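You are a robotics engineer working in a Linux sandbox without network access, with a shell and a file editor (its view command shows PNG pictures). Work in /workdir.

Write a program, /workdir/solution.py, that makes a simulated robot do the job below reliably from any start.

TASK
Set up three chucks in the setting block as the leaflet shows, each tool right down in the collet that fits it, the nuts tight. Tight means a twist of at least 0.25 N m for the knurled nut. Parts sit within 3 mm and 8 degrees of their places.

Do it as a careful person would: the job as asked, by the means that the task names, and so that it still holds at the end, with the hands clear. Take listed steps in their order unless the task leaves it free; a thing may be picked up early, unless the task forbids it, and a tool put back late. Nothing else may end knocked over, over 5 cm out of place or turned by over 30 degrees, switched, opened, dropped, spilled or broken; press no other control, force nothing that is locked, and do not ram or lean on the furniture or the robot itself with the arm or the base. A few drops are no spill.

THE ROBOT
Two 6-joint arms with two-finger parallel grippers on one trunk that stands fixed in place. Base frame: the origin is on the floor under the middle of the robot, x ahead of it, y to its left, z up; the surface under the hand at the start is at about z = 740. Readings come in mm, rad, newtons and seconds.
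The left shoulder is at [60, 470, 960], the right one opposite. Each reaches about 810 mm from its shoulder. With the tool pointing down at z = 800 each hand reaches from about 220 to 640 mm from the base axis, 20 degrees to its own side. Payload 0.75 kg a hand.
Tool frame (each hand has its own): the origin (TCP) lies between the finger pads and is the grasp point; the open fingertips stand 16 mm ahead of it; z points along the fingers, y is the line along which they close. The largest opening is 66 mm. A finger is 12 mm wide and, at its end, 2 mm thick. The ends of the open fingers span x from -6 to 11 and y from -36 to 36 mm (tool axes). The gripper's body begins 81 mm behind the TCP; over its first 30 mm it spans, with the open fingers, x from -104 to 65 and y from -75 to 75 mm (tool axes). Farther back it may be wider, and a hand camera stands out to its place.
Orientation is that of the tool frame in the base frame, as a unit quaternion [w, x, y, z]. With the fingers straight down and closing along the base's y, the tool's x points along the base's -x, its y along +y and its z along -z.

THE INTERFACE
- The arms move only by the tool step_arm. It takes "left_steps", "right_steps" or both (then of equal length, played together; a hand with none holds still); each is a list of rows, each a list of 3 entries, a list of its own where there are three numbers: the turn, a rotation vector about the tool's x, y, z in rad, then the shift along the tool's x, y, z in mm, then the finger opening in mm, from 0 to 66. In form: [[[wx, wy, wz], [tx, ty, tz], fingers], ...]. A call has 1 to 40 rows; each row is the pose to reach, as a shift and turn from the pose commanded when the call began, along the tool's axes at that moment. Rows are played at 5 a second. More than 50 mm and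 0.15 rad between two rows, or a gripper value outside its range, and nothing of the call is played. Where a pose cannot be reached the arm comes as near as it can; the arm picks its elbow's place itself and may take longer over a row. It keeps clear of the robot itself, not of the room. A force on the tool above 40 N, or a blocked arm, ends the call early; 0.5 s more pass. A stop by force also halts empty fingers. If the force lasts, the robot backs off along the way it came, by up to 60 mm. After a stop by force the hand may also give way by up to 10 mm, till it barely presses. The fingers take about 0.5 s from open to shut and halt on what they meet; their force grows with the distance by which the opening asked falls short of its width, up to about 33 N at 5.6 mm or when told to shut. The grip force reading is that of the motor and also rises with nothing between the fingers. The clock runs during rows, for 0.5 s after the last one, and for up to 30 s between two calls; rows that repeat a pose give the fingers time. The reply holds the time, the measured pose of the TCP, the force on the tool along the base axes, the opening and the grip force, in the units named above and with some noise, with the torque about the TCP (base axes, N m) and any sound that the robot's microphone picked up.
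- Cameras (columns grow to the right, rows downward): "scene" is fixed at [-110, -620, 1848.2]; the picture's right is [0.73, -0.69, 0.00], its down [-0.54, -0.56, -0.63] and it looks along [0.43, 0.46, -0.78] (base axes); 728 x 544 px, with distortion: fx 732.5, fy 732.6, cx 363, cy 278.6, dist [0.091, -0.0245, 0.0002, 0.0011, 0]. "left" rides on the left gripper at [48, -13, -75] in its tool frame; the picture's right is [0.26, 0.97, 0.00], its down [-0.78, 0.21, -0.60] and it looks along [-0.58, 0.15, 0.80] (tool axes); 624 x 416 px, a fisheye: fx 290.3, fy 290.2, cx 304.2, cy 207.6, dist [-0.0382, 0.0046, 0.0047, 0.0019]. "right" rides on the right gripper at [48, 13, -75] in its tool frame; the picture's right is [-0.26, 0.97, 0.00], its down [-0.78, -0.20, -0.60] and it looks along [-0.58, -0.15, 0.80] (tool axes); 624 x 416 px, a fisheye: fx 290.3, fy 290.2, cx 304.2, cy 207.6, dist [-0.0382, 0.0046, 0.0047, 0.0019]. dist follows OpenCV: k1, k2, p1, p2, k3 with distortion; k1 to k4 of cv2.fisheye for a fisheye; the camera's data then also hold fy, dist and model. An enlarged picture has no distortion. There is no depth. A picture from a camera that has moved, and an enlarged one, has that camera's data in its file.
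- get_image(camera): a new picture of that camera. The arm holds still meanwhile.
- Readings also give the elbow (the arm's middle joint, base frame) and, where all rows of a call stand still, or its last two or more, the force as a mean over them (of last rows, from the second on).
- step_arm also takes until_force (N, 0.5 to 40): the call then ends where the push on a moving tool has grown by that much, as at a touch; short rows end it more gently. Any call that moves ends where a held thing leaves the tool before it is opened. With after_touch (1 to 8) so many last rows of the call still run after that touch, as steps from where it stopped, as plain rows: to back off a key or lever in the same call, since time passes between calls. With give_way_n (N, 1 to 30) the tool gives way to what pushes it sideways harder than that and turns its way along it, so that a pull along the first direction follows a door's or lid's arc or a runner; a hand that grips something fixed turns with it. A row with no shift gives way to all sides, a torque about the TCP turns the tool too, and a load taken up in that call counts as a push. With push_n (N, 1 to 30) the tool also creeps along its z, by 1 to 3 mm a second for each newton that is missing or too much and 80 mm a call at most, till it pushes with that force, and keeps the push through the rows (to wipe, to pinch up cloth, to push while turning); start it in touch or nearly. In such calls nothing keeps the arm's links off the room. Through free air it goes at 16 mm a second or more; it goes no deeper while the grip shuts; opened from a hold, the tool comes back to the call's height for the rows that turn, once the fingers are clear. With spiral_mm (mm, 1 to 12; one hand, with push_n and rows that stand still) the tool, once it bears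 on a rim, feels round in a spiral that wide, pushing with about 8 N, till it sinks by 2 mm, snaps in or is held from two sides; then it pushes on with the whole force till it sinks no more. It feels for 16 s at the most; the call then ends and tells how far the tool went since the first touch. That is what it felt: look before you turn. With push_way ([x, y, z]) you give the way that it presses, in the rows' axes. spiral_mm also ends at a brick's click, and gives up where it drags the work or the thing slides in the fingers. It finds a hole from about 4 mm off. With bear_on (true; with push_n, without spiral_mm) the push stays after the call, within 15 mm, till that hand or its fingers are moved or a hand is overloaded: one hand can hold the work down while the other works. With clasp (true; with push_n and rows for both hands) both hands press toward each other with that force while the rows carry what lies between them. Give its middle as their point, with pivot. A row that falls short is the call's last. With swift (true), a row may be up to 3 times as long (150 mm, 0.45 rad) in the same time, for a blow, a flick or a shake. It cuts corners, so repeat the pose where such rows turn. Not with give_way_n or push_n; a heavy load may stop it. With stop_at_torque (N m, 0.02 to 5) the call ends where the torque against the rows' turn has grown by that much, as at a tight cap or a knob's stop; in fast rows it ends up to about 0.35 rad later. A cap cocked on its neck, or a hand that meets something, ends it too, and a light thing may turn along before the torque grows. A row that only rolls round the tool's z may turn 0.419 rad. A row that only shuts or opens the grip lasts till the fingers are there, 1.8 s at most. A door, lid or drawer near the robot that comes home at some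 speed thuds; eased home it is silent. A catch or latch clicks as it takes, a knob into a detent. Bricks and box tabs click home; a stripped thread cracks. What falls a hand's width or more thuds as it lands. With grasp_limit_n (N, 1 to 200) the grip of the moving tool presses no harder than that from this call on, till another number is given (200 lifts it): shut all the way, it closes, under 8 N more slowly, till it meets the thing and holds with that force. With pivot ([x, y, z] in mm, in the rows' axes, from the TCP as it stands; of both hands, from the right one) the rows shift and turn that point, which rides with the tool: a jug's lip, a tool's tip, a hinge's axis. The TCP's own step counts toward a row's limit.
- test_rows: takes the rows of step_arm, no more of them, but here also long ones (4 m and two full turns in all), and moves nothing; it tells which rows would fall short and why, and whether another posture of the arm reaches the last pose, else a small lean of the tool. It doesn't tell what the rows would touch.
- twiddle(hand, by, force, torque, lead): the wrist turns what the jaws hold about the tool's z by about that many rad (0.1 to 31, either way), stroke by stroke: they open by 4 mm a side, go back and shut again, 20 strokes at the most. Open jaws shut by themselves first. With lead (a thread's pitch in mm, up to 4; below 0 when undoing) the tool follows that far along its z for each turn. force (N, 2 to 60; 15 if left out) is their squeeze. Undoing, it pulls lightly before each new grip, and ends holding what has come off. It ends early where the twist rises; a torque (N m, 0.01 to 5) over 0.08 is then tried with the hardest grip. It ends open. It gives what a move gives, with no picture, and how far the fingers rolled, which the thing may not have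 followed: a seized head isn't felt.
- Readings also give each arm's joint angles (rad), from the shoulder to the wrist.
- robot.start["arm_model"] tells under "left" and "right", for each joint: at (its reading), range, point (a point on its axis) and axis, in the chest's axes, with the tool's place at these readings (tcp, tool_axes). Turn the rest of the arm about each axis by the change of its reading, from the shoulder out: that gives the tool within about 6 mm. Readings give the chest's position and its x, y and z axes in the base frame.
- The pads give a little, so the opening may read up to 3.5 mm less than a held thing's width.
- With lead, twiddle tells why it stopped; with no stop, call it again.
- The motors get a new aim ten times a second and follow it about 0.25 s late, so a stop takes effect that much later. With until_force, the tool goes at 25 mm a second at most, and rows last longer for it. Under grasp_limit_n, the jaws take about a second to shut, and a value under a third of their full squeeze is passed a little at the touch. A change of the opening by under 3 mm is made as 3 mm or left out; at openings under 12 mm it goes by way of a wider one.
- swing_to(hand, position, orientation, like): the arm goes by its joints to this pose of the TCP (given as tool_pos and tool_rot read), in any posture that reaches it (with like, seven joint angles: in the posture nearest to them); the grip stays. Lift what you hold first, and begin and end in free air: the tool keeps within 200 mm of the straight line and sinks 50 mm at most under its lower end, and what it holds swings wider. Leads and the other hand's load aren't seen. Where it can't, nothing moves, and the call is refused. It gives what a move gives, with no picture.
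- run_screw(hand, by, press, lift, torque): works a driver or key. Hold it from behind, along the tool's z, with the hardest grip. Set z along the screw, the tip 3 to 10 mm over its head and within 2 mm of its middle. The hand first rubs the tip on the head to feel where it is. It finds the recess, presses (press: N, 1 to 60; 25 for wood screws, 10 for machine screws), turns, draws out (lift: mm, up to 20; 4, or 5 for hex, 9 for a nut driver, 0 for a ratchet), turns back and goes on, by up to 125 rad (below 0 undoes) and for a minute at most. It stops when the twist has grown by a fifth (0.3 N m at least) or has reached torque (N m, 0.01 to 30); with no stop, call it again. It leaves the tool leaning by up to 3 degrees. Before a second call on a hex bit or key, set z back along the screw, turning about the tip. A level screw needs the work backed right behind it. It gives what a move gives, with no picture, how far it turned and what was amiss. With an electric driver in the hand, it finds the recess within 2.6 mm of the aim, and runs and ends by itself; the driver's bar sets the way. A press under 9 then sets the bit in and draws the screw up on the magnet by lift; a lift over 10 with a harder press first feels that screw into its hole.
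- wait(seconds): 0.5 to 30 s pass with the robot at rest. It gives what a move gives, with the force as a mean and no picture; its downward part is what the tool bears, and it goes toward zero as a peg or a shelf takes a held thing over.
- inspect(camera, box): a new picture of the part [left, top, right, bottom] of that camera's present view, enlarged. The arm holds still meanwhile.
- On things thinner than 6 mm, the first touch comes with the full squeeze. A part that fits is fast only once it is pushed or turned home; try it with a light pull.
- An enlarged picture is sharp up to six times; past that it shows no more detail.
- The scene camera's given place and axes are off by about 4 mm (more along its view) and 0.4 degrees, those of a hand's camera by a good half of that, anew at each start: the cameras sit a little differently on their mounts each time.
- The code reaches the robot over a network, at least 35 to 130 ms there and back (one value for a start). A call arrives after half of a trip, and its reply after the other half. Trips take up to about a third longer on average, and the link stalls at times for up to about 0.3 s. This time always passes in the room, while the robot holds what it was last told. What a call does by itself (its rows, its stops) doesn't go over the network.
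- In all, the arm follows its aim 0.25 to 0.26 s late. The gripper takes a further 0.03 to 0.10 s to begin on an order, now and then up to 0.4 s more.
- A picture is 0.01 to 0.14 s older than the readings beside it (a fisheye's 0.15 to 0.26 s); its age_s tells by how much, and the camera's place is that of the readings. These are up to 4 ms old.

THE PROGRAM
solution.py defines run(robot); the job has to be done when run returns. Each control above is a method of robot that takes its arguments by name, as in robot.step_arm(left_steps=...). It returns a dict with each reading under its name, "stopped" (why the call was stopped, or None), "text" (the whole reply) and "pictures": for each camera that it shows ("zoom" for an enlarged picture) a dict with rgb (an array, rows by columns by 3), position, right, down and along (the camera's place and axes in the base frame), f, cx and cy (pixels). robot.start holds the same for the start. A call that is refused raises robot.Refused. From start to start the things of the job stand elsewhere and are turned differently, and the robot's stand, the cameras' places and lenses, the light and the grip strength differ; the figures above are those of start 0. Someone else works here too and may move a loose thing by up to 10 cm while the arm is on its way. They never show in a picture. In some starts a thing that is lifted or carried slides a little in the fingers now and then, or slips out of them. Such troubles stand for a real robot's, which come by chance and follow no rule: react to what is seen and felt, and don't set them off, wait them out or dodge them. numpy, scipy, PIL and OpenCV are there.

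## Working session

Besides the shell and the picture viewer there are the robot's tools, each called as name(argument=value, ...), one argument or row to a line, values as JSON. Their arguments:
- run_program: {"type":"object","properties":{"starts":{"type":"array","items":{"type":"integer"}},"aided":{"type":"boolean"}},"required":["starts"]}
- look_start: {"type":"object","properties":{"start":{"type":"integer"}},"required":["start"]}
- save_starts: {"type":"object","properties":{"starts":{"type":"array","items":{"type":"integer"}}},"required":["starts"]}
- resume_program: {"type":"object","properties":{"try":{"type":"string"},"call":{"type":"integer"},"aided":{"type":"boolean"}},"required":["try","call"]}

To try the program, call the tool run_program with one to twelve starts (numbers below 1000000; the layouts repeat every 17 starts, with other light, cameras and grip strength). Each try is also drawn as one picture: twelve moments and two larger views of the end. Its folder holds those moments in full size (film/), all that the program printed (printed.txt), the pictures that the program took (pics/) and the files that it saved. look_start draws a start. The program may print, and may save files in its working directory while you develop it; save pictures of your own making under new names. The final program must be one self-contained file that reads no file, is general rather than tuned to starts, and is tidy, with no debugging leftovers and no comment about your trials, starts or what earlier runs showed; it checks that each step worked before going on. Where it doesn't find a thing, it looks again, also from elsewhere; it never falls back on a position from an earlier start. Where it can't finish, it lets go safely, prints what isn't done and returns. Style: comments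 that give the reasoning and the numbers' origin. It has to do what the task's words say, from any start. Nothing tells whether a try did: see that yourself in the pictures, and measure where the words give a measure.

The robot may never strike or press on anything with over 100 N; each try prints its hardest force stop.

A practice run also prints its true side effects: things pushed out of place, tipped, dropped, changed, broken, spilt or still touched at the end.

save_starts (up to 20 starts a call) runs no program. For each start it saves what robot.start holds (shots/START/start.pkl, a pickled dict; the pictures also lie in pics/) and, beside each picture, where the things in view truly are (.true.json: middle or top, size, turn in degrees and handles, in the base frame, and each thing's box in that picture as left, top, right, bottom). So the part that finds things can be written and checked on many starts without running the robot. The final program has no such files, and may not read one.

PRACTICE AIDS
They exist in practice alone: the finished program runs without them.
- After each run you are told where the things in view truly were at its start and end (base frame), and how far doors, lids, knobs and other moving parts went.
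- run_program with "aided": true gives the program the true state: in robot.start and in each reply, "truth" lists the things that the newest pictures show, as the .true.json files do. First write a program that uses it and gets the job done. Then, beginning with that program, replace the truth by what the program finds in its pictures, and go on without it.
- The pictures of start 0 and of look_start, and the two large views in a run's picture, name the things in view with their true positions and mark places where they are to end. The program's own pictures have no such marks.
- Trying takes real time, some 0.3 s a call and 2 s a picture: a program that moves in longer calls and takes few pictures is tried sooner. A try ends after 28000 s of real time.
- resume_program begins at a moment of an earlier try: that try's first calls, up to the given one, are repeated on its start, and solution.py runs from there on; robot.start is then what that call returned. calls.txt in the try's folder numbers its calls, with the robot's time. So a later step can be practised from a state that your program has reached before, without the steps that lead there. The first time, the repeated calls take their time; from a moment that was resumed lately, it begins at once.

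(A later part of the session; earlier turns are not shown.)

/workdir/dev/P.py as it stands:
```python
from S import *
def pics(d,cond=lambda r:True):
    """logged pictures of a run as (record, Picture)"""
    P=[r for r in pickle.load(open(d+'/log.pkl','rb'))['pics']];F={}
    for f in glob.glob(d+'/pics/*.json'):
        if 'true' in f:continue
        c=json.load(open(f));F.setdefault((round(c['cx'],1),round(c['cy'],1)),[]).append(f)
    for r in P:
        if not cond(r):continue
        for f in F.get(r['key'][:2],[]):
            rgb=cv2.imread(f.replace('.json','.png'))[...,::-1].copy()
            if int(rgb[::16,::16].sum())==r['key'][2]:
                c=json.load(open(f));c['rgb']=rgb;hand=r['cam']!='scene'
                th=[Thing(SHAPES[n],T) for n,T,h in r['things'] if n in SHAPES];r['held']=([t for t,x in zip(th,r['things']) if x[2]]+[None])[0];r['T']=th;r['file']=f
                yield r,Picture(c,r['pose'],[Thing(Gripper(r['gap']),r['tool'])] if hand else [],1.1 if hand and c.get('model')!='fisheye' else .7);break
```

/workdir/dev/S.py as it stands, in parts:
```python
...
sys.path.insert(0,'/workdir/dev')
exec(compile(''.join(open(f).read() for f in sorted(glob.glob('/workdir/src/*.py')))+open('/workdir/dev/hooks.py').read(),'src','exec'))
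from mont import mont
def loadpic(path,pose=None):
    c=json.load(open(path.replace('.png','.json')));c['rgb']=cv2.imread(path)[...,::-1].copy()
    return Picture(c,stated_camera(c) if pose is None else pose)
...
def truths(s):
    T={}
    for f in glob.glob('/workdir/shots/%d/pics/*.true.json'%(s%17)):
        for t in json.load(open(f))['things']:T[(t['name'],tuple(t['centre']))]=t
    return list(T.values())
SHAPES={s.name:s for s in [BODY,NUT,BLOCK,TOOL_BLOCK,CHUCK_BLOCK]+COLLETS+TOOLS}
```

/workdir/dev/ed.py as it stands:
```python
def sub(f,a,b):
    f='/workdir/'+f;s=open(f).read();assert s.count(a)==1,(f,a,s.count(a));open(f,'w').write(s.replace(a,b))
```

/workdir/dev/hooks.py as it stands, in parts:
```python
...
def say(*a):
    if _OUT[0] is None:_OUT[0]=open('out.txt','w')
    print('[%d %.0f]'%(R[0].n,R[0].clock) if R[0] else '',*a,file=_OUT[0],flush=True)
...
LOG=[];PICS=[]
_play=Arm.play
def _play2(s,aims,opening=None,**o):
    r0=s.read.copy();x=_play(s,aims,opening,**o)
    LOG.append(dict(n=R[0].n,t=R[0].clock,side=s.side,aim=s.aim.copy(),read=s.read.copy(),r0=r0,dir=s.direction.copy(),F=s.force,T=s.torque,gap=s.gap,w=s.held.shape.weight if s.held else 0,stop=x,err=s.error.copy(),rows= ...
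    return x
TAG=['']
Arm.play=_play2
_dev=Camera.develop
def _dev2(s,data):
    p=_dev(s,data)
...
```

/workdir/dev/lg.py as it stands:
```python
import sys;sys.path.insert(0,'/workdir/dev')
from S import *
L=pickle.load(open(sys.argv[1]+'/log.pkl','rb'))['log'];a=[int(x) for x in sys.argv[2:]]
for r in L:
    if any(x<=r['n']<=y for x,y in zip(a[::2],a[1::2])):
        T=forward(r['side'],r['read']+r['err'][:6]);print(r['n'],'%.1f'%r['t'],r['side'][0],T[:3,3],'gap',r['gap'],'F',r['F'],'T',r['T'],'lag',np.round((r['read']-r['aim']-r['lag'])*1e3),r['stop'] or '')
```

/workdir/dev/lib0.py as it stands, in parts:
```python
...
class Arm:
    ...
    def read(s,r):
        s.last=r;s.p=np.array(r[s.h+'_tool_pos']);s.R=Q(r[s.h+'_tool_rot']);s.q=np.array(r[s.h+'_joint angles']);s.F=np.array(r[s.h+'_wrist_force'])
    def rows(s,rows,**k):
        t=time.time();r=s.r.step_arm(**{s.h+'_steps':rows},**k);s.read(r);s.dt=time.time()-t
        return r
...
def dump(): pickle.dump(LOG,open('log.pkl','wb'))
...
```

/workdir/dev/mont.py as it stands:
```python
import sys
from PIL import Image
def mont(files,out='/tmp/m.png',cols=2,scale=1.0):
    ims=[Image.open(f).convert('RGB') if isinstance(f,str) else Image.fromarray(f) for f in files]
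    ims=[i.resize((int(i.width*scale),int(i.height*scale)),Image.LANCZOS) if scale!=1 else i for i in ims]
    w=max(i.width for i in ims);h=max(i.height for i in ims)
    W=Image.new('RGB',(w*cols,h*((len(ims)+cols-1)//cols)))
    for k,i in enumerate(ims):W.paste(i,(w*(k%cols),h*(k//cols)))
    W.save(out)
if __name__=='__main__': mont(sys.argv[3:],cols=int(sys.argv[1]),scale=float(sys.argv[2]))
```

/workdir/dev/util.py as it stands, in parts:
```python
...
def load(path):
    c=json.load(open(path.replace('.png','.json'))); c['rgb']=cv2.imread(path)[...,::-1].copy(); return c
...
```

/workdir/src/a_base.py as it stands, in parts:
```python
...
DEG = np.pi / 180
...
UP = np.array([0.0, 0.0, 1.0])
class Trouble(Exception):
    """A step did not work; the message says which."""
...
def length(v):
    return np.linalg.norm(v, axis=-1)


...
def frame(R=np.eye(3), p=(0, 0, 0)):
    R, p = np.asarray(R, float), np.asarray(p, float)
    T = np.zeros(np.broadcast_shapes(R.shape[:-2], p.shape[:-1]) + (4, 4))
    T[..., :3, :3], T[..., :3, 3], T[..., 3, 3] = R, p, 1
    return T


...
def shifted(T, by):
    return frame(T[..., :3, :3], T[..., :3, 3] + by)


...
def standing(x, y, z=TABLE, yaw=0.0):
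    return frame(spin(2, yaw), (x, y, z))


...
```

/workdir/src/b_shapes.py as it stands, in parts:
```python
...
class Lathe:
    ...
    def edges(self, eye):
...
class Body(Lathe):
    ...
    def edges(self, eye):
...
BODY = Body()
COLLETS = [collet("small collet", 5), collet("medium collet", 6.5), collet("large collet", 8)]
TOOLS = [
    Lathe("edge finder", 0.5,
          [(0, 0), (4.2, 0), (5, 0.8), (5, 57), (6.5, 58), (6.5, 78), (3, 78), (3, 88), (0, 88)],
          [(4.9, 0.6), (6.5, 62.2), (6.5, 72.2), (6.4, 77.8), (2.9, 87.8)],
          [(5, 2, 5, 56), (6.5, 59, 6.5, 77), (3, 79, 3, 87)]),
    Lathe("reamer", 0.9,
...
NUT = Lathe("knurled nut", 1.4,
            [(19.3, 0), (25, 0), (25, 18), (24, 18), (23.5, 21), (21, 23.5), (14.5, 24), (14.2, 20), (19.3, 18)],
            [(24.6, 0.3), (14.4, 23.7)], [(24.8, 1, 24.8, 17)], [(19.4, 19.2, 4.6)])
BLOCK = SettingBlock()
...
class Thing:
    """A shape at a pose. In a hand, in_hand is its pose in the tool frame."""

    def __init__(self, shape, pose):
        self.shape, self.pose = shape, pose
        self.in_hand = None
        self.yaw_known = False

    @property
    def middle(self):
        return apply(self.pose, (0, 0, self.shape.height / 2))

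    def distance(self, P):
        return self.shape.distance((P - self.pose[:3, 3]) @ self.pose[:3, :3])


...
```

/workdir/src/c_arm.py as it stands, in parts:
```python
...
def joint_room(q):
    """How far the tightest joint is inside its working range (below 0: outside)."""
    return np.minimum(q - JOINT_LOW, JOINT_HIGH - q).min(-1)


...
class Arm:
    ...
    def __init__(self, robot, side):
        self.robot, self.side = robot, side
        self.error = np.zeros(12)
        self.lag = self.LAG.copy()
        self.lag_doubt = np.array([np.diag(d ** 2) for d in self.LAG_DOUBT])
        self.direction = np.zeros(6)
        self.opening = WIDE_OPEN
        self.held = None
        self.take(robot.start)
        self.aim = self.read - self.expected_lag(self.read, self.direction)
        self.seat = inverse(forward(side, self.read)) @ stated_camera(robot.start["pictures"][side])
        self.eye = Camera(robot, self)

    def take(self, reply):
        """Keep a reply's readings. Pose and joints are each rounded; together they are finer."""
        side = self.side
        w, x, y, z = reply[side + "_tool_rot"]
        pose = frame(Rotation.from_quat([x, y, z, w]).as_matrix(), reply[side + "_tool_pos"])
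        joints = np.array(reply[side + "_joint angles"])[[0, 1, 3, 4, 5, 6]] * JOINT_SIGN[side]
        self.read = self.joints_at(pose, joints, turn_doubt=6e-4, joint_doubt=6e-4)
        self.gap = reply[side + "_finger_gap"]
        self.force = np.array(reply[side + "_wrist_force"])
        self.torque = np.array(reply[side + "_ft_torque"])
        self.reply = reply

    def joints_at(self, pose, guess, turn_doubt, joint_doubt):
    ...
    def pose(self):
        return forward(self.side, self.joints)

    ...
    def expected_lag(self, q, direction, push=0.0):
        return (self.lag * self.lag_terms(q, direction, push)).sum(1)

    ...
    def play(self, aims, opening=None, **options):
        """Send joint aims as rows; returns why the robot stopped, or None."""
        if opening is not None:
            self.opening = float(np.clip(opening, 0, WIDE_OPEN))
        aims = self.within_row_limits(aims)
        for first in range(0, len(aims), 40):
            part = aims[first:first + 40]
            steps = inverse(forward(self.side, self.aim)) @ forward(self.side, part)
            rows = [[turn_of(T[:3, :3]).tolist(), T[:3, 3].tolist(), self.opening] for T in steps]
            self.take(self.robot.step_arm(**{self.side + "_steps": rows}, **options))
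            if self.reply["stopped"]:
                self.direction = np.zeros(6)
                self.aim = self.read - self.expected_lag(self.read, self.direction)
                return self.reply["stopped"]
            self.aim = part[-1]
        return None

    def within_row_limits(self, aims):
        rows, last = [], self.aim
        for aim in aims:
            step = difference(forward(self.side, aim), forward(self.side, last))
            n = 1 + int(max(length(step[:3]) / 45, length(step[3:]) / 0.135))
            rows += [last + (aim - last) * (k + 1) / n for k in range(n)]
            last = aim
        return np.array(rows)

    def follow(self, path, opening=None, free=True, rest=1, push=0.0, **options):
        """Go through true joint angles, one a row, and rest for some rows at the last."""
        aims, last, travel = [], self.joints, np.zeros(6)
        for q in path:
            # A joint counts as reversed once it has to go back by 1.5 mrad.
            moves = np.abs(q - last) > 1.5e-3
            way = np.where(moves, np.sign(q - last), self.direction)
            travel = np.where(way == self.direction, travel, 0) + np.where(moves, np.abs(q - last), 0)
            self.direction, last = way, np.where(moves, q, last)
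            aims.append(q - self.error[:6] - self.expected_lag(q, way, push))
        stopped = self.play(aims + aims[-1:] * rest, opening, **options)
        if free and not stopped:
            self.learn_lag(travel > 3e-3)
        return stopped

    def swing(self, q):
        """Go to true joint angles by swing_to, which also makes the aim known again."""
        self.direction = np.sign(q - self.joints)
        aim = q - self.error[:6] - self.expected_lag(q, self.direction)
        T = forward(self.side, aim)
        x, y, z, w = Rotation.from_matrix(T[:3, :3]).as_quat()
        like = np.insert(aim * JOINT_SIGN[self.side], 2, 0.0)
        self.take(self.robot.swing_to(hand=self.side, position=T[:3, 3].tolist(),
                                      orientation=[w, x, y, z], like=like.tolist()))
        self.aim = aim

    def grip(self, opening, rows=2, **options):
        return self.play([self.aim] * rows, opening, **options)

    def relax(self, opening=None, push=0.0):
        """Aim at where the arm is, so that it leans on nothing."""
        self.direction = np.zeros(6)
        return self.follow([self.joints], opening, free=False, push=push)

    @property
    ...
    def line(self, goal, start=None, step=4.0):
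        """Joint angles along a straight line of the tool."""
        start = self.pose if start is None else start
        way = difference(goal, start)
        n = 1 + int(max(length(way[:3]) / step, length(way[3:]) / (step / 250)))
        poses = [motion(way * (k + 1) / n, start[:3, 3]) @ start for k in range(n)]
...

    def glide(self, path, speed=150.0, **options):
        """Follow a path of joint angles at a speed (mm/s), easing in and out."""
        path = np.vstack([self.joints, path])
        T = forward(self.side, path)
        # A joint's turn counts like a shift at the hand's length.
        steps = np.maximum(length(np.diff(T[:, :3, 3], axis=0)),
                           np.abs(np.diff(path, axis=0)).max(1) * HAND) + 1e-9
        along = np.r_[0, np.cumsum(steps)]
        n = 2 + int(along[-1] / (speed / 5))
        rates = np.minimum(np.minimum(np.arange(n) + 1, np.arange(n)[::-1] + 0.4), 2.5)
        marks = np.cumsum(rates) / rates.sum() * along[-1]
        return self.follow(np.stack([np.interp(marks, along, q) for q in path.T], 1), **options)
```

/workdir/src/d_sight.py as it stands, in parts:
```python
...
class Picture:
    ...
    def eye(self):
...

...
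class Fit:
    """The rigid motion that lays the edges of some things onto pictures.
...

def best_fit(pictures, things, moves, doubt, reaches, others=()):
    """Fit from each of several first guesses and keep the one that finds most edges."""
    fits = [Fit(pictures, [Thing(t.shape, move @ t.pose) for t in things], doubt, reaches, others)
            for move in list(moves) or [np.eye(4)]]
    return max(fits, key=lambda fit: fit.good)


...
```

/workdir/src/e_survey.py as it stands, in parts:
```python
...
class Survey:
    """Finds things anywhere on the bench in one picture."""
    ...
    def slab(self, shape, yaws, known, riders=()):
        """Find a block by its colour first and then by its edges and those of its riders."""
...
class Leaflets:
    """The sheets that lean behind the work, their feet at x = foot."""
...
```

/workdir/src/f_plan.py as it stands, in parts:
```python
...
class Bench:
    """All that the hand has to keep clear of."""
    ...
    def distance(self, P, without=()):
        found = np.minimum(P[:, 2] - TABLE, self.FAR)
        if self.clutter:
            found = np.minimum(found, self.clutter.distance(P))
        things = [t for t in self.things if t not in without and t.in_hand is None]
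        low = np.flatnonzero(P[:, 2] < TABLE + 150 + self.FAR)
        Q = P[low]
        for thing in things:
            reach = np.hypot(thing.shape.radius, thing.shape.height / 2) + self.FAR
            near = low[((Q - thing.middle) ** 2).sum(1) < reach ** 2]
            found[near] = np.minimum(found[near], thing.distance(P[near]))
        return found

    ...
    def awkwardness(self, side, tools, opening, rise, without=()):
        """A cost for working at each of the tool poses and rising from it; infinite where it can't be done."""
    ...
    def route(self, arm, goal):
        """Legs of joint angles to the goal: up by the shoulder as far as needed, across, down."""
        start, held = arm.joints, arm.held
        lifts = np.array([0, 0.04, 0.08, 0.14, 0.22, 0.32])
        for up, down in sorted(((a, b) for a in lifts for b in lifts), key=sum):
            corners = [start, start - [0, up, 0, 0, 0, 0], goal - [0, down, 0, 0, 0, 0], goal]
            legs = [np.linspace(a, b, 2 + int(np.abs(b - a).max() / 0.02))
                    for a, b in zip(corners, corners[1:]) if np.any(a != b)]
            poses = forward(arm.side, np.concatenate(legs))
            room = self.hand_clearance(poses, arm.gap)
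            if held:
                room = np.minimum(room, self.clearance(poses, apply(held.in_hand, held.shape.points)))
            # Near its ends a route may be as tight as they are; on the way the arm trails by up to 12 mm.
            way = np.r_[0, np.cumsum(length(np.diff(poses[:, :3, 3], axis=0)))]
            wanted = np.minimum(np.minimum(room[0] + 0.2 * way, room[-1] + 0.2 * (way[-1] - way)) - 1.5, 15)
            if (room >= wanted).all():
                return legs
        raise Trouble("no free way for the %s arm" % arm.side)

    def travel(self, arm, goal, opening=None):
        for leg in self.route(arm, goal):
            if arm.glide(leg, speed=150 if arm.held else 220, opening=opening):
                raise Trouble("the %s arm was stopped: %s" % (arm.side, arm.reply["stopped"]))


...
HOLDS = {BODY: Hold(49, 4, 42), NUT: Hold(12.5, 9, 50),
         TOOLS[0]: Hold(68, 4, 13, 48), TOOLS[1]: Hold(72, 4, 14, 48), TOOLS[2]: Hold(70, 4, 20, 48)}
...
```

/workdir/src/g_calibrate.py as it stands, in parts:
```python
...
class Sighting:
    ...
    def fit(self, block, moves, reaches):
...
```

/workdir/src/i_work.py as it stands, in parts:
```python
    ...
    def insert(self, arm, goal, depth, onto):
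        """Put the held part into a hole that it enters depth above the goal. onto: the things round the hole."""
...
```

```bash
cd /workdir; grep -v "lower\|in hand" runs/029_start21/out.txt | grep "stroke\| end\| gap \| wait\| open\|sweep" | cut -c1-250 | tail -42; grep -v "lower\|in hand" runs/029_start21/out.txt | grep -A16 -m1 "stopped in" | head -20; sed -n 8,32p runs/029_start30/out.txt
```

```text
[229 420]  end None [ 0.82 -0.16 -1.39  0.19 -0.37  0.07] [-7.3  2.2  0.5] [-0.31 -0.18  0.14] None 48.8
[231 426] stroke 8 nut [491.31  71.98 808.65] hand [-1.3  -0.42 -0.65  0.1   0.   -0.37] [('knurled', [490.0, 65.0, 820.0], -6.0, 0)]
[232 427]  gap 48.8 [ 4.9 -2.4  0. ] [-0.02  0.03  0.01]
[233 432]  end None [ 0.87 -0.04 -0.66  0.14 -0.35  0.34] [ 1.5 -2.9  0.2] [-0.06  0.07  0.03] None 48.8
[236 438] stroke 9 nut [490.86  72.39 807.59] hand [-1.26  0.71  0.41  0.2   0.05 -0.07] [('knurled', [490.0, 65.0, 820.0], -96.0, 0)]
[237 439]  gap 48.8 [ 3.2 -1.5 -0.1] [-0.01  0.   -0.01]
[238 444]  end None [ 2.17  0.36 -0.07  0.17 -0.33  0.37] [-4.3  2.  -0.1] [-0.24 -0.22  0.15] None 48.8
[240 450] stroke 10 nut [490.86  72.39 807.59] hand [-0.38  0.76 -1.28  0.03  0.2   0.05] [('knurled', [490.0, 65.0, 820.0], 175.0, 0)]
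[241 451]  gap 48.8 [ 4.2 -3.7  0. ] [-0.01 -0.08  0.01]
[242 456]  end None [ 1.47  0.06 -1.11  0.03 -0.54  0.81] [-4.4  0.3  0. ] [-0.13 -0.04  0.13] None 48.8
[244 462] stroke 11 nut [490.86  72.39 807.59] hand [ 0.29 -0.54 -0.31 -0.03 -0.02 -0.08] [('knurled', [490.0, 65.0, 819.0], 85.0, 0)]
[245 464]  gap 49.0 [ 4.3 -4.2 -0.4] [ 0.09 -0.01  0.01]
[246 469]  end None [ 1.22 -0.47 -0.32 -0.11 -0.62  0.4 ] [-3.7  0.9  0.9] [-0.19 -0.04  0.13] None 48.8
[249 474] stroke 12 nut [490.26  72.94 807.13] hand [-1.58  0.03 -0.93  0.37  0.13 -0.14] [('knurled', [490.0, 65.0, 819.0], -5.0, 0)]
[250 476]  gap 48.7 [ 1.4 -1.4  0.1] [-0.07 -0.08 -0.01]
[251 479]  end stopped in row 10 (left hand): the torque grew by the amount asked; the commanded pose is now the measured one [-1.36  1.47 -0.84  0.21  0.41 58.24] [0.  0.4 3. ] [ 0.19 -0.11  0.09] None 48.8
[252 480]  wait [-1.44  1.36 -0.86  0.18  0.39 58.24] [ 0.1 -0.7  2.4] [ 0.15 -0.1   0.07]
[253 481]  open [-0.88  1.31 -0.77  0.05  0.32 58.41] [ 1.4 -1.1 -0.6] [ 0.03  0.02 -0.05]
[257 484] stroke 13 nut [491.74  71.27 806.46] hand [-0.14 -0.42  2.28 -0.07  0.08  0.06] [('knurled', [490.0, 65.0, 819.0], -36.0, 0)]
[258 486]  gap 49.4 [ 1.4 -0.9  0.5] [0.13 0.   0.01]
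[259 492]  end None [1.65 1.27 1.35 0.43 0.09 0.59] [-7.3  5.3  0.7] [-0.1  -0.09  0.26] None 49.5
[262 498] stroke 14 nut [491.49  71.35 806.26] hand [ 0.62 -0.87  0.76 -0.18  0.26  0.  ] [('knurled', [490.0, 65.0, 819.0], -38.0, 0)]
[263 499]  gap 49.5 [ 2.6 -3.6 -0.3] [ 0.07  0.02 -0.03]
[264 501]  end stopped in row 5 (left hand): the torque grew by the amount asked; the commanded pose is now the measured one [-1.58 -1.26  1.01 -0.44  0.71 80.11] [ 1.1 -0.2  1.4] [-0.05  0.15 -0.14] None 49.0
[265 502]  wait [-1.58 -1.26  1.01 -0.44  0.69 80.12] [ 0.5 -0.1  1.2] [-0.06  0.06 -0.06]
[266 503]  open [-1.58 -1.26  1.01 -0.44  0.69 80.12] [ 1.2 -1.4 -0.9] [0.03 0.05 0.02]
[270 506] stroke 15 nut [491.69  71.28 806.15] hand [ 0.11  1.03 -0.39 -0.26  0.    0.17] [('knurled', [490.0, 65.0, 819.0], -37.0, 0)]
[271 507]  gap 49.4 [ 2.7 -3.2  0.6] [ 0.03 -0.01  0.  ]
[272 514]  end None [ 4.56  5.15  0.35  0.54 -0.37  0.41] [-6.9  5.  -0.6] [-0.02 -0.04  0.09] None 49.0
[275 520] stroke 16 nut [492.05  71.72 806.22] hand [ 0.44  0.2  -0.5  -0.18  0.17  0.2 ] [('knurled', [490.0, 65.0, 819.0], -39.0, 0)]
[276 522]  gap 49.5 [ 4.4 -4.5  0.6] [-0.15 -0.01  0.02]
[277 528]  end None [ 3.5   4.48  0.86  0.35 -0.54  1.09] [-5.7  3.1 -0.2] [0.04 0.02 0.31] None 49.1
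[280 534] stroke 17 nut [491.58  71.74 806.29] hand [ 0.36  0.94 -0.34 -0.16  0.23  0.08] [('knurled', [490.0, 65.0, 819.0], -40.0, 0)]
[281 535]  gap 49.5 [ 4.5 -2.9  1.2] [ 0.03 -0.08  0.11]
[282 542]  end stopped in row 21 (left hand): the held thing left the tool; the commanded pose is now the measured one [ 17.69  25.1  -10.19   1.48  -0.54   4.19] [ 6.6 -4.2 -2. ] [ 0.   -0.02 -0.04] None 0.0
[283 543]  wait [ 17.39  25.19 -10.19   1.49  -0.54   4.21] [ 6.7 -4.  -1.2] [-0.02  0.01 -0.06]
[284 544]  open [17.4  25.08 -9.89  1.56 -0.46  4.61] [ 7.1 -3.7 -1.1] [ 0.07  0.03 -0.01]
[288 550] stroke 18 nut [492.33  69.86 806.39] hand [ 0.7  39.9  -9.55  4.92  3.8  -9.98] [('knurled', [491.0, 64.0, 819.0], -38.0, 2)]
[289 551]  gap 0.0 [-5.3  2.   1.4] [-0.02  0.04 -0.06]
[290 553]  end stopped in row 5 (left hand): the force on the tool passed its limit at 56 N (the readings are from after the stop); the commanded pose is now the measured one [-6.73 33.44 -8.76  7.04 -0.31 86.89] [-0.5  2.4  1.5] [ 0.    0.04 -0.03] 
[291 554]  wait [-6.88 33.73 -8.86  7.1  -0.35 86.83] [-2.1  2.6  0.2] [-0.06 -0.03  0.01]
[292 555]  open [10.03 54.34 -7.48  7.21 -0.9  88.9 ] [0.7 7.1 5.2] [-0.16  0.13 -0.21]
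[251 479]  end stopped in row 10 (left hand): the torque grew by the amount asked; the commanded pose is now the measured one [-1.36  1.47 -0.84  0.21  0.41 58.24] [0.  0.4 3. ] [ 0.19 -0.11  0.09] None 48.8
[251 479] clock: 479.0
left_tool_pos: [487.7, 67.8, 830.9]
left_tool_rot: [0.183, 0.588, 0.778, -0.126]
left_wrist_force: [0.0, 0.4, 3.0]
left_ft_torque: [0.19, -0.11, 0.09]
left_finger_gap: 48.8
left_finger_force: 22.0
left_joint angles: [0.675, 0.728, 0.0, 1.302, 0.347, 0.761, -0.831]
left_elbow: [251.0, 318.0, 1144.0]
right_tool_pos: [133.6, -236.9, 1084.0]
right_tool_rot: [0.01, -0.492, 0.87, -0.018]
right_wrist_force: [0.2, 0.4, -0.3]
right_ft_torque: [0.0, -0.02, 0.0]
right_finger_gap: 65.5
right_finger_force: 0.0
right_joint angles: [1.299, -0.368, 0.0, 1.864, -0.04, 1.658, 0.265]
[59 146] yaw 63 0.261 0.187
[59 146] seen [-0.19 -0.23 -0.14] miss [ 0.45 -0.07 -1.18]
[60 148] gap 41.1
[61 148] in hand [ 0.06 -0.57  0.72  0.13 -0.06 -0.28] 93 108
[62 150] turn cost 0.19015810220764084
[67 158] in hand [-0.21 -0.03  0.15 -0.   -0.27 -0.01] 14 74
[67 158] target [ 0.3   0.03  0.19 -0.01  0.    0.  ] 28 31
[67 158]   lower [-0.99 -0.5  37.83 -0.59 -0.15  0.21] 0.0 [-0.4  0.4  1.2]
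[68 159]   lower [-1.8  -0.49 31.1  -0.43  0.37  0.17] 0 [-0.2 -0.8  1. ]
[69 160]   lower [ 0.77  0.58 27.72 -0.16 -0.14  0.42] 0 [0.5 0.9 1.4]
[70 161]   lower [ 0.72  0.3  24.93 -0.12 -0.14  0.42] 0 [0.7 0.1 2.2]
[71 162]   lower [ 0.1  -0.13 21.91 -0.19  0.03  0.34] 0 [-2.1 -4.   1.1]
[72 163]   lower [ 0.43 -0.59 18.96 -0.22 -0.02  0.13] 0 [-3.4 -3.8  0.9]
[73 164]   lower [ 0.99 -0.19 16.34 -0.08 -0.15  0.05] 0 [-2.5 -2.9  0.7]
[74 165]   lower [-0.08 -0.5  12.73  0.05 -0.08  0.34] 0 [0.5 1.8 1.8]
[75 166]   lower [-1.   -1.03  9.25 -0.15  0.18  0.32] 0 [-3.3 -3.6  1.3]
[76 167]   lower [ 0.14 -0.29  6.44 -0.16  0.14  0.22] 0 [-3.3 -4.7  1.2]
[77 168]   lower [ 0.29 -0.9   4.25 -0.28  0.06  0.14] 0 [-2.8 -3.8  1.5]
[78 168]   lower [ 0.4  -0.95  1.26 -0.28  0.17  0.08] 0 [-2.5 -4.   1.4]
[79 169]   lower [ 1.06  0.24 -0.97 -0.01 -0.13  0.19] 0 [0.9 0.9 0.5]
[82 172] SEATED chuck body [ -0.06   0.03 -12.73   0.03   0.13   0.  ] 6 59
[82 172] checkpoint body2
[82 172] pick large collet [399.71  55.49 740.07] right cost 0.3 tilt 25
[85 178] seen [0.65 1.57 0.44] miss [  6.3    3.6  -30.24]
[87 180] seen [-0.07  0.06 -0.29] miss [3.99 2.35 7.26]
```

```bash
cd /workdir
cat dev/tsur.py; cat /tmp/t8.py; ls shots; python3 dev/lg.py runs/029_start30 59 66; python3 -c "
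import json,glob
print(open(glob.glob('/workdir/shots/6/pics/*scene.true.json')[0]).read()[:900])"
```

```text
# offline survey test over saved mosaics
from P import *
def mosaic_of(d):
    fs=sorted(glob.glob(d+'/pics/*zoom.json'));w=loadpic(d+'/pics/000_scene.png');J=[json.load(open(f)) for f in fs]
    T=[(f,j) for f,j in zip(fs,J) if length(np.array(j['position'])-w.eye)<1]
    groups=[]
    for f,j in T:
        n=int(f.split('/')[-1][:3])
        if groups and abs(groups[-1][-1][1]/j['f']-1)<.04 and n==groups[-1][-1][2]+1:groups[-1].append((f,j['f'],n))
        else:groups.append([(f,j['f'],n)])
    g=[g for g in groups if g[0][1]<3.9*w.focal[0]];g=max(g,key=len)
    return stitched([loadpic(f.replace('.json','.png')) for f,_,_ in g],w),w
def check(known,s):
    T=[t for t in truths(s) if t['name'] in SHAPES];msg=''
    for t in T:
        kind=lambda n:n.split()[-1] if 'collet' in n else n
        d=min([length(k.middle[:2]-t['centre'][:2]) for k in known if k and kind(k.shape.name)==kind(t['name'])]+[999])
        if d>22:msg+=' MISS %s %s'%(t['name'],t['centre'][:2])
    return msg
import sys;sys.path.insert(0,'dev')
from tsur import *
D=sorted(glob.glob('runs/013*')+glob.glob('runs/014*')+glob.glob('runs/020*')+glob.glob('runs/024*'))[int(sys.argv[1])::2]
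for d in D:
    t0=time.time();s=int(d.split('start')[1]);m,w=mosaic_of(d);S=Survey(m)
    known=[Survey(loadpic(d+'/pics/003_scene.png')).slab(BLOCK,np.arange(-12,13,2)*DEG,[])];yaws=np.arange(0,180,3)*DEG
    tb=S.slab(TOOL_BLOCK,yaws,known,[Thing(TOOLS[1],h) for h in TOOL_HOLES]);known+=[tb]+S.tools_in(tb);known+=[S.slab(CHUCK_BLOCK,yaws,known)]
    o=''
    for sh in([NUT],[BODY],COLLETS):
        P=S.parts(sh,5,known);F=[Fit([m],[t],doubts(1,1),(1,),known) for t in P];o+=' | '+' '.join('%d/%d'%(f.good,f.seen) for f in F);known+=P[:3]
    print(d,o,check(known,s),'%.0fs'%(time.time()-t0),flush=True)
0
1
10
11
12
13
14
15
16
2
3
4
5
6
7
8
9
60 147.6 r [622.77 -52.92 793.53] gap 41.1 F [-3.  -1.1  1. ] T [0.   0.16 0.02] lag [-2.  1. -4. -1.  4. -0.] 
62 149.6 r [626.9  -50.8  849.04] gap 0.0 F [-1.  -0.8 -0.2] T [-0.01 -0.02  0.  ] lag [ 0. -0. -0. -0. -0.  0.] stopped in row 5 (right hand): the held thing left the tool; the commanded pose is now the measured one
63 151.4 r [631.   -49.08 877.68] gap 0.0 F [ 5.5  3.6 -1.5] T [-0.07 -0.03  0.01] lag [-0. -0.  1. -3. -5. -2.] 
64 155.4 r [548.68 -91.2  901.21] gap 0.0 F [ 4.1  5.1 -1.3] T [0.03 0.03 0.03] lag [-2. -1.  9. -8. -9. -2.] 
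65 156.8 r [542.57 -95.08 851.94] gap 0.0 F [-2.8 -4.3  0.2] T [-0.03  0.03 -0.03] lag [ 1.  3.  2.  4. -1.  2.] 
66 157.9 r [543.51 -94.92 841.44] gap 0.0 F [-0.4  0.4  1.2] T [-0.05  0.05 -0.03] lag [ 1.  6. -3. -1.  2. -5.] 
{"time_s": 0.0, "things": [{"name": "chuck body", "centre": [392.0, 222.0, 773.0], "size": [42.0, 42.0, 66.0], "yaw": -91.0, "tilt": 0, "foot_top_z": [740.0, 806.0], "box": [275, 205, 300, 246]}, {"name": "small collet", "centre": [315.0, -17.0, 760.0], "size": [32.0, 32.0, 40.0], "yaw": -91.0, "tilt": 0, "foot_top_z": [740.0, 780.0], "box": [268, 311, 290, 343]}, {"name": "edge finder", "centre": [532.0, -220.0, 790.0], "size": [13.0, 13.0, 88.0], "yaw": -92.0, "tilt": 0, "foot_top_z": [746.0, 834.0], "box": [477, 342, 491, 382]}, {"name": "chuck body", "centre": [620.0, -104.0, 773.0], "size": [42.0, 42.0, 66.0], "yaw": -65.0, "tilt": 0, "foot_top_z": [740.0, 806.0], "box": [482, 283, 514, 331]}, {"name": "medium collet", "centre": [329.0, 128.0, 760.0], "size": [32.0, 32.0, 40.0], "yaw": 48.0, "tilt": 0, "foot_top_z": [740.0, 780.0], "box": [255, 255, 276, 283]}, {"name": "reamer", "c
```

```bash
cd /workdir; cat > dev/lay.py <<'EOF'
# true layouts (block from the scene picture, corrected by the offset of the other things)
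from S import *
import os
def layout(s):
    f='/tmp/blk%d.pkl'%s
    if not os.path.exists(f):
        p=loadpic(glob.glob('/workdir/shots/%d/pics/*scene.png'%s)[0]);b=Survey(p).slab(BLOCK,np.arange(-12,13,2)*DEG,[])
        pickle.dump(None if b is None else b.pose,open(f,'wb'))
    bp=pickle.load(open(f,'rb'))
    if bp is None:return None,None
    block=Thing(BLOCK,bp);th=[block]
    for t in truths(s):
        if t['name'] in SHAPES and t['name']!='setting block':
            sh=SHAPES[t['name']];c=t['centre']
            th.append(Thing(sh,standing(c[0],c[1],t['foot_top_z'][0],(t['yaw']+(90 if sh is BODY or isinstance(sh,Slab) else 0))*DEG)))
    return block,Bench(th,Leaflets(bp[0,3]+140))
EOF
cat > /tmp/t20.py <<'EOF'
import sys;sys.path.insert(0,'dev')
from lay import *
for s in range(int(sys.argv[1]),17,2):
    block,B=layout(s)
    if block is None:print(s,'no block');continue
    sock=lambda k:block.pose@frame(p=(0,BLOCK.SOCKETS[k],9))
    B.things=[t for t in B.things if t.shape is not BODY and t.shape not in COLLETS]
    for k in range(3):B.things+=[Thing(BODY,sock(k)),Thing(COLLETS[k],shifted(sock(k),40*UP))]
    o='%2d blk %4.0f %4.0f |'%(s,*block.pose[:2,3])
    for k in range(3):
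        t=[t for t in B.things if t.shape is TOOLS[k]]
        if not t:o+=' none';continue
        t=t[0];h=HOLDS[t.shape];goal=shifted(sock(k),40*UP);best=(np.inf,'',0)
        for side in('left','right'):
            c=B.awkwardness(side,t.pose@h.grasps,h.opening,48)+1.5*B.awkwardness(side,goal@h.grasps,h.opening,60,[t]).min(1,keepdims=True)
            if c.min()<best[0]:best=(c.min(),side,h.TILTS[np.unravel_index(c.argmin(),c.shape)[0]]/DEG)
        o+=' %.1f %s %.0f,'%(best[0],best[1][:1],best[2]);t.pose=goal
    B.things=[t for t in B.things if t.shape is not NUT];o+=' | sweeps'
    for k in range(3):
        n=Thing(NUT,shifted(sock(k),58*UP));B.things.append(n);h=HOLDS[NUT];best=(0,)
        for side in('left','right'):
            c=B.awkwardness(side,standing(*n.pose[:3,3])@h.grasps,59,0)
            for t in range(len(c)):
                run=0
                for ok in np.tile(c[t]<4.5,2):
                    run=run+1 if ok else 0;sc=min(run,19)-.05*abs(h.TILTS[t]/DEG-25)
                    if run and sc>best[0]:best=(sc,side[0],round(h.TILTS[t]/DEG),(min(run,19)-1)*5)
        o+=' %s'%(best[1:],)
    print(o,flush=True)
EOF
(python3 /tmp/t20.py 0 > /tmp/o0 & python3 /tmp/t20.py 1 > /tmp/o1; wait); sort -n /tmp/o0 /tmp/o1
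```

```text
 0 blk  480 -120 | 0.2 r 25, 0.2 r 25, 0.2 r 25, | sweeps ('l', 35, 90) ('r', 10, 90) ('r', 25, 90)
 1 blk  592 -109 | 0.7 r 40, 0.3 r 35, 0.2 r 25, | sweeps ('l', 50, 35) ('r', 35, 50) ('r', 25, 90)
 2 blk  549  -11 | 1.5 r 50, 0.5 r 40, 0.2 r 30, | sweeps ('l', 25, 90) ('r', 40, 30) ('r', 25, 90)
 3 blk  534   29 | 3.0 r 55, 0.7 r 40, 0.3 r 30, | sweeps ('l', 25, 90) ('l', 35, 45) ('r', 25, 90)
 4 blk  492   -3 | 0.7 r 40, 0.3 r 30, 0.2 r 25, | sweeps ('l', 25, 90) ('l', 30, 40) ('r', 25, 90)
 5 blk  494 -214 | 0.2 r 25, 0.2 r 25, 0.2 r 25, | sweeps ('r', 25, 90) ('r', 10, 90) ('r', 25, 90)
 6 blk  543  -48 | 0.7 r 40, 0.3 r 35, 0.2 r 25, | sweeps ('l', 30, 90) ('r', 35, 45) ('r', 25, 90)
 7 blk  552  -49 | 0.8 r 45, 0.3 r 35, 0.2 r 25, | sweeps ('l', 35, 90) ('r', 35, 40) ('r', 25, 90)
 8 blk  542  -61 | 0.6 r 40, 0.3 r 30, 0.2 r 25, | sweeps ('l', 35, 90) ('r', 35, 50) ('r', 25, 90)
 9 blk  542 -154 | 0.2 r 30, 0.2 r 25, 0.2 r 25, | sweeps ('r', 25, 60) ('r', 10, 90) ('r', 25, 90)
10 blk  544 -158 | 0.2 r 30, 0.2 r 25, 0.2 r 25, | sweeps ('r', 25, 60) ('r', 10, 90) ('r', 25, 90)
11 blk  531 -167 | 0.2 r 25, 0.2 r 25, 0.2 r 25, | sweeps ('r', 5, 90) ('r', 10, 90) ('r', 25, 90)
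12 blk  540 -115 | 0.3 r 35, 0.2 r 25, 0.2 r 25, | sweeps ('l', 45, 70) ('r', 5, 80) ('r', 25, 90)
13 blk  542   -3 | 1.6 r 50, 0.5 r 40, 0.2 r 30, | sweeps ('l', 25, 90) ('r', 45, 30) ('r', 25, 90)
14 blk  493 -107 | 0.2 r 30, 0.2 r 25, 0.2 r 25, | sweeps ('l', 35, 90) ('r', 10, 90) ('r', 25, 90)
15 blk  535 -163 | 0.2 r 25, 0.2 r 25, 0.2 r 25, | sweeps ('r', 25, 65) ('r', 10, 90) ('r', 25, 90)
16 blk  578 -101 | 0.6 r 40, 0.3 r 30, 0.3 r 30, | sweeps ('l', 50, 55) ('r', 30, 50) ('r', 25, 90)
```

```bash
cd /workdir; for d in runs/024_start19 runs/024_start21 runs/025_start21 runs/025_start24 runs/029_start21; do echo $d; python3 - $d <<'EOF'
import sys,re
o='';n=0;last=''
for l in open(sys.argv[1]+'/out.txt'):
    if 'target' in l:
        if n:o+=' (%d: %s)'%(n,last);n=0
    if ' lower' in l:
        n+=1;v=re.findall(r'-?\d+\.?\d*',l.split('lower')[1]);last='%s p%s F%s'%(v[2],v[6],v[9])
    if 'SEATED' in l:print('  ',l.split('SEATED')[1].strip()[:80],o+' (%d: %s)'%(n,last));o='';n=0
EOF
done
```

```text
runs/024_start19
   chuck body [-0.04  0.19 -1.47 -0.32  0.52 -0.  ] 75 104  (14: -0.15 p0 F-0.3)
   chuck body [ 0.09  0.62 -0.57 -0.2  -0.12 -0.  ] 78 89  (15: -0.39 p0 F1.6)
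runs/024_start21
   chuck body [ 0.04  0.24 -1.23 -0.54  0.27  0.  ] 75 104  (24: 0.63 p1.5 F-0.1)
   chuck body [ 0.11  0.75 -0.12 -0.26  0.03 -0.  ] 92 104  (12: 29.83 p5.0 F8.9) (12: 29.25 p6.0 F9.4) (11: -1.37 p0 F-0.5)
   chuck body [ 0.61 -0.04 -0.42  0.3  -0.4  -0.  ] 93 101  (17: 0.16 p0 F-2.)
   small collet [ 0.03  0.04 -2.04 -0.36  0.31 -0.  ] 34 59  (14: 0.33 p0 F0.3)
runs/025_start21
   chuck body [-0.16 -0.13 -1.31 -0.81  0.79  0.  ] 68 101  (18: 0.55 p3.0 F7.3)
   chuck body [-0.    0.23  0.08 -0.22  0.12  0.  ] 96 102  (24: 0.58 p0 F-1.2)
   chuck body [ 0.4  -0.   -0.32  0.22 -0.02 -0.  ] 95 101  (15: 0.59 p0 F-1.5)
   small collet [ 0.03  0.04  0.3  -0.57  0.03 -0.  ] 54 74  (13: -0.59 p0 F6.)
   medium collet [ 0.01  0.09 -1.62 -0.22  0.28 -0.  ] 45 65  (10: 0.23 p0 F0.)
   large collet [ 0.06 -0.    1.58  0.26 -0.39  0.  ] 63 79  (12: -1.73 p0 F-0.5)
   edge finder [ 0.32  0.25  0.31  0.24 -0.25  0.  ] 58 62  (17: 0.56 p0 F2.8)
   reamer [  0.02  -0.14 -14.07  -0.31  -0.09   0.  ] 5 16  (10: -3.69 p0 F0.6)
   test bar [ 0.14  0.18 -1.11 -0.21 -0.41  0.  ] 30 30  (14: 0.54 p0 F-0.1)
   knurled nut [-0.2  -0.29  0.07 -0.03 -0.38  0.  ] 25 40  (13: 5.24 p3.0 F6.)
runs/025_start24
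   chuck body [ 0.58 -0.51 -0.08 -0.13 -0.52 -0.  ] 77 85  (25: 2.72 p6.0 F13.9)
   chuck body [-0.17 -0.25  0.37  0.2   0.31 -0.  ] 90 99  (5: 3.01 p0 F6.6) (18: 3.82 p6.0 F8.2)
   chuck body [ 0.23 -0.03  0.53  0.05  0.05 -0.  ] 87 101  (16: 0.68 p6.0 F15.4)
   small collet [ 0.03  0.23 -0.89  0.11 -0.15 -0.  ] 42 65  (13: 0.53 p1.5 F5.2)
   medium collet [-0.13 -0.19 -0.64  0.02  0.08 -0.  ] 43 67  (9: -0.9 p0 F0.6)
   large collet [-0.09  0.16  0.86 -0.19 -0.3   0.  ] 48 79  (11: -2.11 p0 F0.)
   edge finder [-0.12  0.33  0.66  0.96  0.35 -0.  ] 50 60  (15: -0.28 p0 F2.6)
   reamer [ 0.   -0.11 -9.13 -0.19 -0.01 -0.  ] 6 18  (39: -2.12 p0 F3.8)
   test bar [ 0.02 -0.01 -6.83 -0.06  0.01 -0.  ] 7 27  (7: -2.15 p0 F0.4)
   knurled nut [-0.31 -0.24  0.   -0.25 -0.19  0.  ] 39 42  (12: 5.29 p3.0 F10.4)
runs/029_start21
   chuck body [ 0.02  0.33 -0.18 -0.12 -0.05  0.  ] 95 104  (21: -0.01 p0 F0.3)
   small collet [ 0.18  0.07 -1.19  0.25 -0.15 -0.  ] 46 69  (14: 0.69 p0 F-0.1)
   edge finder [ 0.53 -0.13  0.9   0.32 -0.37  0.  ] 59 60  (15: -0.31 p0 F2.)
   knurled nut [ 0.23 -0.23 -0.42  0.3  -0.35  0.  ] 31 41  (15: 6.6 p3.0 F9.)
```

```bash
cd /workdir; cat dev/ed.py; cp -r src /tmp/src_ctx4; python3 - <<'EOF'
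import sys;sys.path.insert(0,'dev')
from ed import sub
# ---- arm
sub('src/c_arm.py','''        self.held = None
        self.take(robot.start)''','''        self.held = None
        self.aim_known = True
        self.take(robot.start)''')
sub('src/c_arm.py','''        self.force = np.array(reply[side + "_wrist_force"])
        self.torque = np.array(reply[side + "_ft_torque"])
        self.reply = reply
''','''        self.squeeze = reply[side + "_finger_force"]
        self.reply = reply
''')
sub('src/c_arm.py','''        """Send joint aims as rows; returns why the robot stopped, or None."""''','''        """Send joint aims as rows. Tells whether they ended at a torque stop; other stops are trouble."""''')
sub('src/c_arm.py','''            if self.reply["stopped"]:
                self.direction = np.zeros(6)
                self.aim = self.read - self.expected_lag(self.read, self.direction)
                return self.reply["stopped"]
            self.aim = part[-1]
        return None
''','''            self.aim = part[-1]
            if self.check_reply():
                return True
        return False

    def check_reply(self):
        stopped, part = self.reply["stopped"], self.held
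        # The pads give by up to 3.5 mm, so a smaller gap means that the part is gone.
        slipped = part is not None and self.gap < HOLDS[part.shape].width - 4.5
        if slipped:
            part.pose, part.in_hand, part.lost, self.held = self.held_pose, None, True, None
        if stopped:
            self.direction, self.aim_known = np.zeros(6), False
            self.aim = self.read - self.expected_lag(self.read, self.direction)
        if slipped:
            raise Trouble("the %s slipped out of the fingers" % part.shape.name)
        if stopped and "torque" not in stopped:
            raise Trouble("the %s arm %s" % (self.side, stopped))
        return bool(stopped)
''')
sub('src/c_arm.py','''        if free and not stopped:
            self.learn_lag''','''        if free and self.aim_known:
            self.learn_lag''')
sub('src/c_arm.py','''        self.aim = aim

''','''        self.aim, self.aim_known = aim, True
        self.check_reply()

''')
sub('src/c_arm.py','''    def relax(self, opening=None, push=0.0):
        """Aim at where the arm is, so that it leans on nothing."""
        self.direction = np.zeros(6)
        return self.follow([self.joints], opening, free=False, push=push)
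''','''    def relax(self):
        """Aim at where the arm is, so that it leans on nothing."""
        self.direction = np.zeros(6)
        self.follow([self.joints], free=False)
''')
sub('src/c_arm.py','''for q in path.T], 1), **options)
''','''for q in path.T], 1), **options)

    def reach(self, goal, within):
        """Glide to a pose in a straight line. One miss may be chance; one that recurs is aimed off."""
        off = np.zeros(3)
        for attempt in range(6):
            self.glide(self.line(shifted(goal, off)), speed=60)
            miss = goal[:3, 3] - self.pose[:3, 3]
            say("  reach", miss)
            if length(miss) < within * (1 + attempt / 6):
                return
            if length(miss) > 14:
                break
            off += 0.6 * miss * (attempt > 0)
        raise Trouble("the %s hand is held up %.0f mm short" % (self.side, length(miss)))

    def rise(self, height, speed=80.0):
        """Straight up, as far as the joints allow; they have some room beyond their working range."""
        path = self.line(shifted(self.pose, height * UP))
        path = path[np.minimum.accumulate(joint_room(path)) > -0.15]
        if len(path):
            self.glide(path, speed)
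''')
sub('src/b_shapes.py','''        self.yaw_known = False
''','''        self.yaw_known = self.lost = False
''')
# ---- planning
sub('src/f_plan.py','if t not in without and t.in_hand is None]','if t not in without and t.in_hand is None and not t.lost]')
sub('src/f_plan.py','0.14, 0.22, 0.32])','0.14, 0.22, 0.32, 0.45, 0.6])')
sub('src/f_plan.py','''            # Near its ends a route may be as tight as they are; on the way the arm trails by up to 12 mm.
            way = np.r_[0, np.cumsum(length(np.diff(poses[:, :3, 3], axis=0)))]
            wanted = np.minimum(np.minimum(room[0] + 0.2 * way, room[-1] + 0.2 * (way[-1] - way)) - 1.5, 15)
            if (room >= wanted).all():''','''            # Near its ends a route may be as tight as they are. On the way the arm trails by up
            # to 12 mm, and a part may also slide down in the fingers.
            way = np.r_[0, np.cumsum(length(np.diff(poses[:, :3, 3], axis=0)))]
            wanted = np.minimum(room[0] + 0.2 * way, room[-1] + 0.2 * (way[-1] - way)) - 1.5
            if (room >= np.minimum(wanted, 23 if held else 15)).all():''')
sub('src/f_plan.py','''        for leg in self.route(arm, goal):
            if arm.glide(leg, speed=150 if arm.held else 220, opening=opening):
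                raise Trouble("the %s arm was stopped: %s" % (arm.side, arm.reply["stopped"]))
''','''        if not arm.aim_known:
            arm.swing(arm.joints)
        for leg in self.route(arm, goal):
            arm.glide(leg, speed=150 if arm.held else 220, opening=opening)
''')
sub('src/d_sight.py','''def best_fit(pictures, things, moves, doubt, reaches, others=()):
    """Fit from each of several first guesses and keep the one that finds most edges."""
    fits = [Fit(pictures, [Thing(t.shape, move @ t.pose) for t in things], doubt, reaches, others)
            for move in list(moves) or [np.eye(4)]]
    return max(fits, key=lambda fit: fit.good)''','''def best_fit(pictures, things, moves, doubt, reaches, others=(), pivot=None):
    """Fit from each of several first guesses and keep the one that the pictures bear out best."""
    fits = [Fit(pictures, [Thing(t.shape, move @ t.pose) for t in things], doubt, reaches, others, pivot)
            for move in list(moves) or [np.eye(4)]]
    return max(fits, key=lambda fit: fit.merit)''')
sub('src/d_sight.py','''    @property
    def poses(self):''','''    @property
    def merit(self):
        return self.good * self.share

    @property
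    def poses(self):''')
sub('dev/hooks.py',"F=s.force,T=s.torque,gap=s.gap,","F=np.array(s.reply[s.side+'_wrist_force']),T=np.array(s.reply[s.side+'_ft_torque']),sq=s.squeeze,gap=s.gap,")
sub('dev/hooks.py',"r0=s.read.copy();x=_play(s,aims,opening,**o)\n    LOG","r0=s.read.copy()\n    try:return _play(s,aims,opening,**o)\n    finally:_log(s,r0,aims)\ndef _log(s,r0,aims):\n    x=s.reply['stopped']\n    if x or s.reply.get('sound'):say('!!',x,s.reply.get('sound'))\n    LOG")
sub('dev/hooks.py',"tag=TAG[0]))\n    return x\n","tag=TAG[0]))\n")
EOF
grep -n "in hand\|gap" runs/027_start21/out.txt | head -30; grep -n "reamer\|bar" -A8 runs/025_start24/out.txt | grep -v lower | cut -c1-130 | head -50; python3 - <<'EOF'
import pickle
d=pickle.load(open('/workdir/shots/0/start.pkl','rb'));print(d.keys())
EOF
```

```text
def sub(f,a,b):
    f='/workdir/'+f;s=open(f).read();assert s.count(a)==1,(f,a,s.count(a));open(f,'w').write(s.replace(a,b))
218:[303 451] pick reamer [ 479.32 -237.91  746.  ] right cost 0.2 tilt 30
219-[307 458] seen [-0.39 -2.49 -0.24] miss [  0.05  -1.11 -45.81]
220-[309 460] seen [ 0.12  0.74 -0.41] miss [-1.46  1.79  0.13]
221-[310 461] gap 12.9
222-[311 461] in hand [-0.39  0.3   0.22 -0.13 -0.23  0.07] 14 14
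223-[312 463] turn cost 0.019219548293553955
224-[317 471] in hand [ 0.8  -0.07 -0.33  0.01  0.4  -0.  ] 9 33
225-[317 471] target [-0.37 -0.47  0.01  0.01  0.    0.06] 72 137
--
265:[358 511] SEATED reamer [ 0.   -0.11 -9.13 -0.19 -0.01 -0.  ] 6 18
266:[358 511] checkpoint reamer1
267:[358 511] pick test bar [ 579.82 -282.63  746.  ] right cost 0.2 tilt 25
268-[361 516] seen [ 1.53 -3.45 -1.65] miss [  5.39  -0.82 -43.59]
269-[363 518] seen [0.45 0.4  0.24] miss [3.36 1.83 5.59]
270-[365 520] seen [-0.01  0.17  0.51] miss [0.08 0.85 1.83]
271-[366 521] gap 19.1
272-[367 521] in hand [-0.57  0.74  0.27 -0.05 -0.24  0.02] 12 12
273-[368 522] turn cost 0.00017083033619731897
274-[372 528] in hand [ 0.48  0.06  0.02 -0.01  0.21  0.01] 11 34
275-[372 528] target [ 0.15 -0.23  0.03  0.    0.    0.02] 103 143
--
283:[381 537] SEATED test bar [ 0.02 -0.01 -6.83 -0.06  0.01 -0.  ] 7 27
284:[381 537] checkpoint bar2
285-[381 537] pick knurled nut [ 369.23 -115.19  740.  ] left cost 1.0 tilt 35
286-[384 548] seen [-0.28  0.63 -0.21] miss [ -1.42  -0.04 -41.38]
287-[386 550] seen [-0.52  0.31 -0.33] miss [-3.94  0.96 -3.77]
288-[388 552] seen [-0.08  0.56 -0.23] miss [0.3  0.41 0.89]
289-[389 553] gap 49.1
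290-[390 553] in hand [ 0.35  0.46  0.05 -0.03 -0.09  0.02] 40 47
291-[391 555] turn cost 0.12557550189719185
292-[395 560] in hand [-0.34 -0.01  0.44 -0.   -0.06  0.  ] 36 47
dict_keys(['stopped', 'text', 'clock', 'left_tool_pos', 'left_tool_rot', 'left_wrist_force', 'left_ft_torque', 'left_finger_gap', 'left_finger_force', 'left_joint angles', 'left_elbow', 'right_tool_pos', 'right_tool_rot', 'right_wrist_force', 'right_ft_torque', 'right_finger_gap', 'right_finger_force', 'right_joint angles', 'right_elbow', 'chest position', 'chest axes', 'pictures', 'arm_model'])
```

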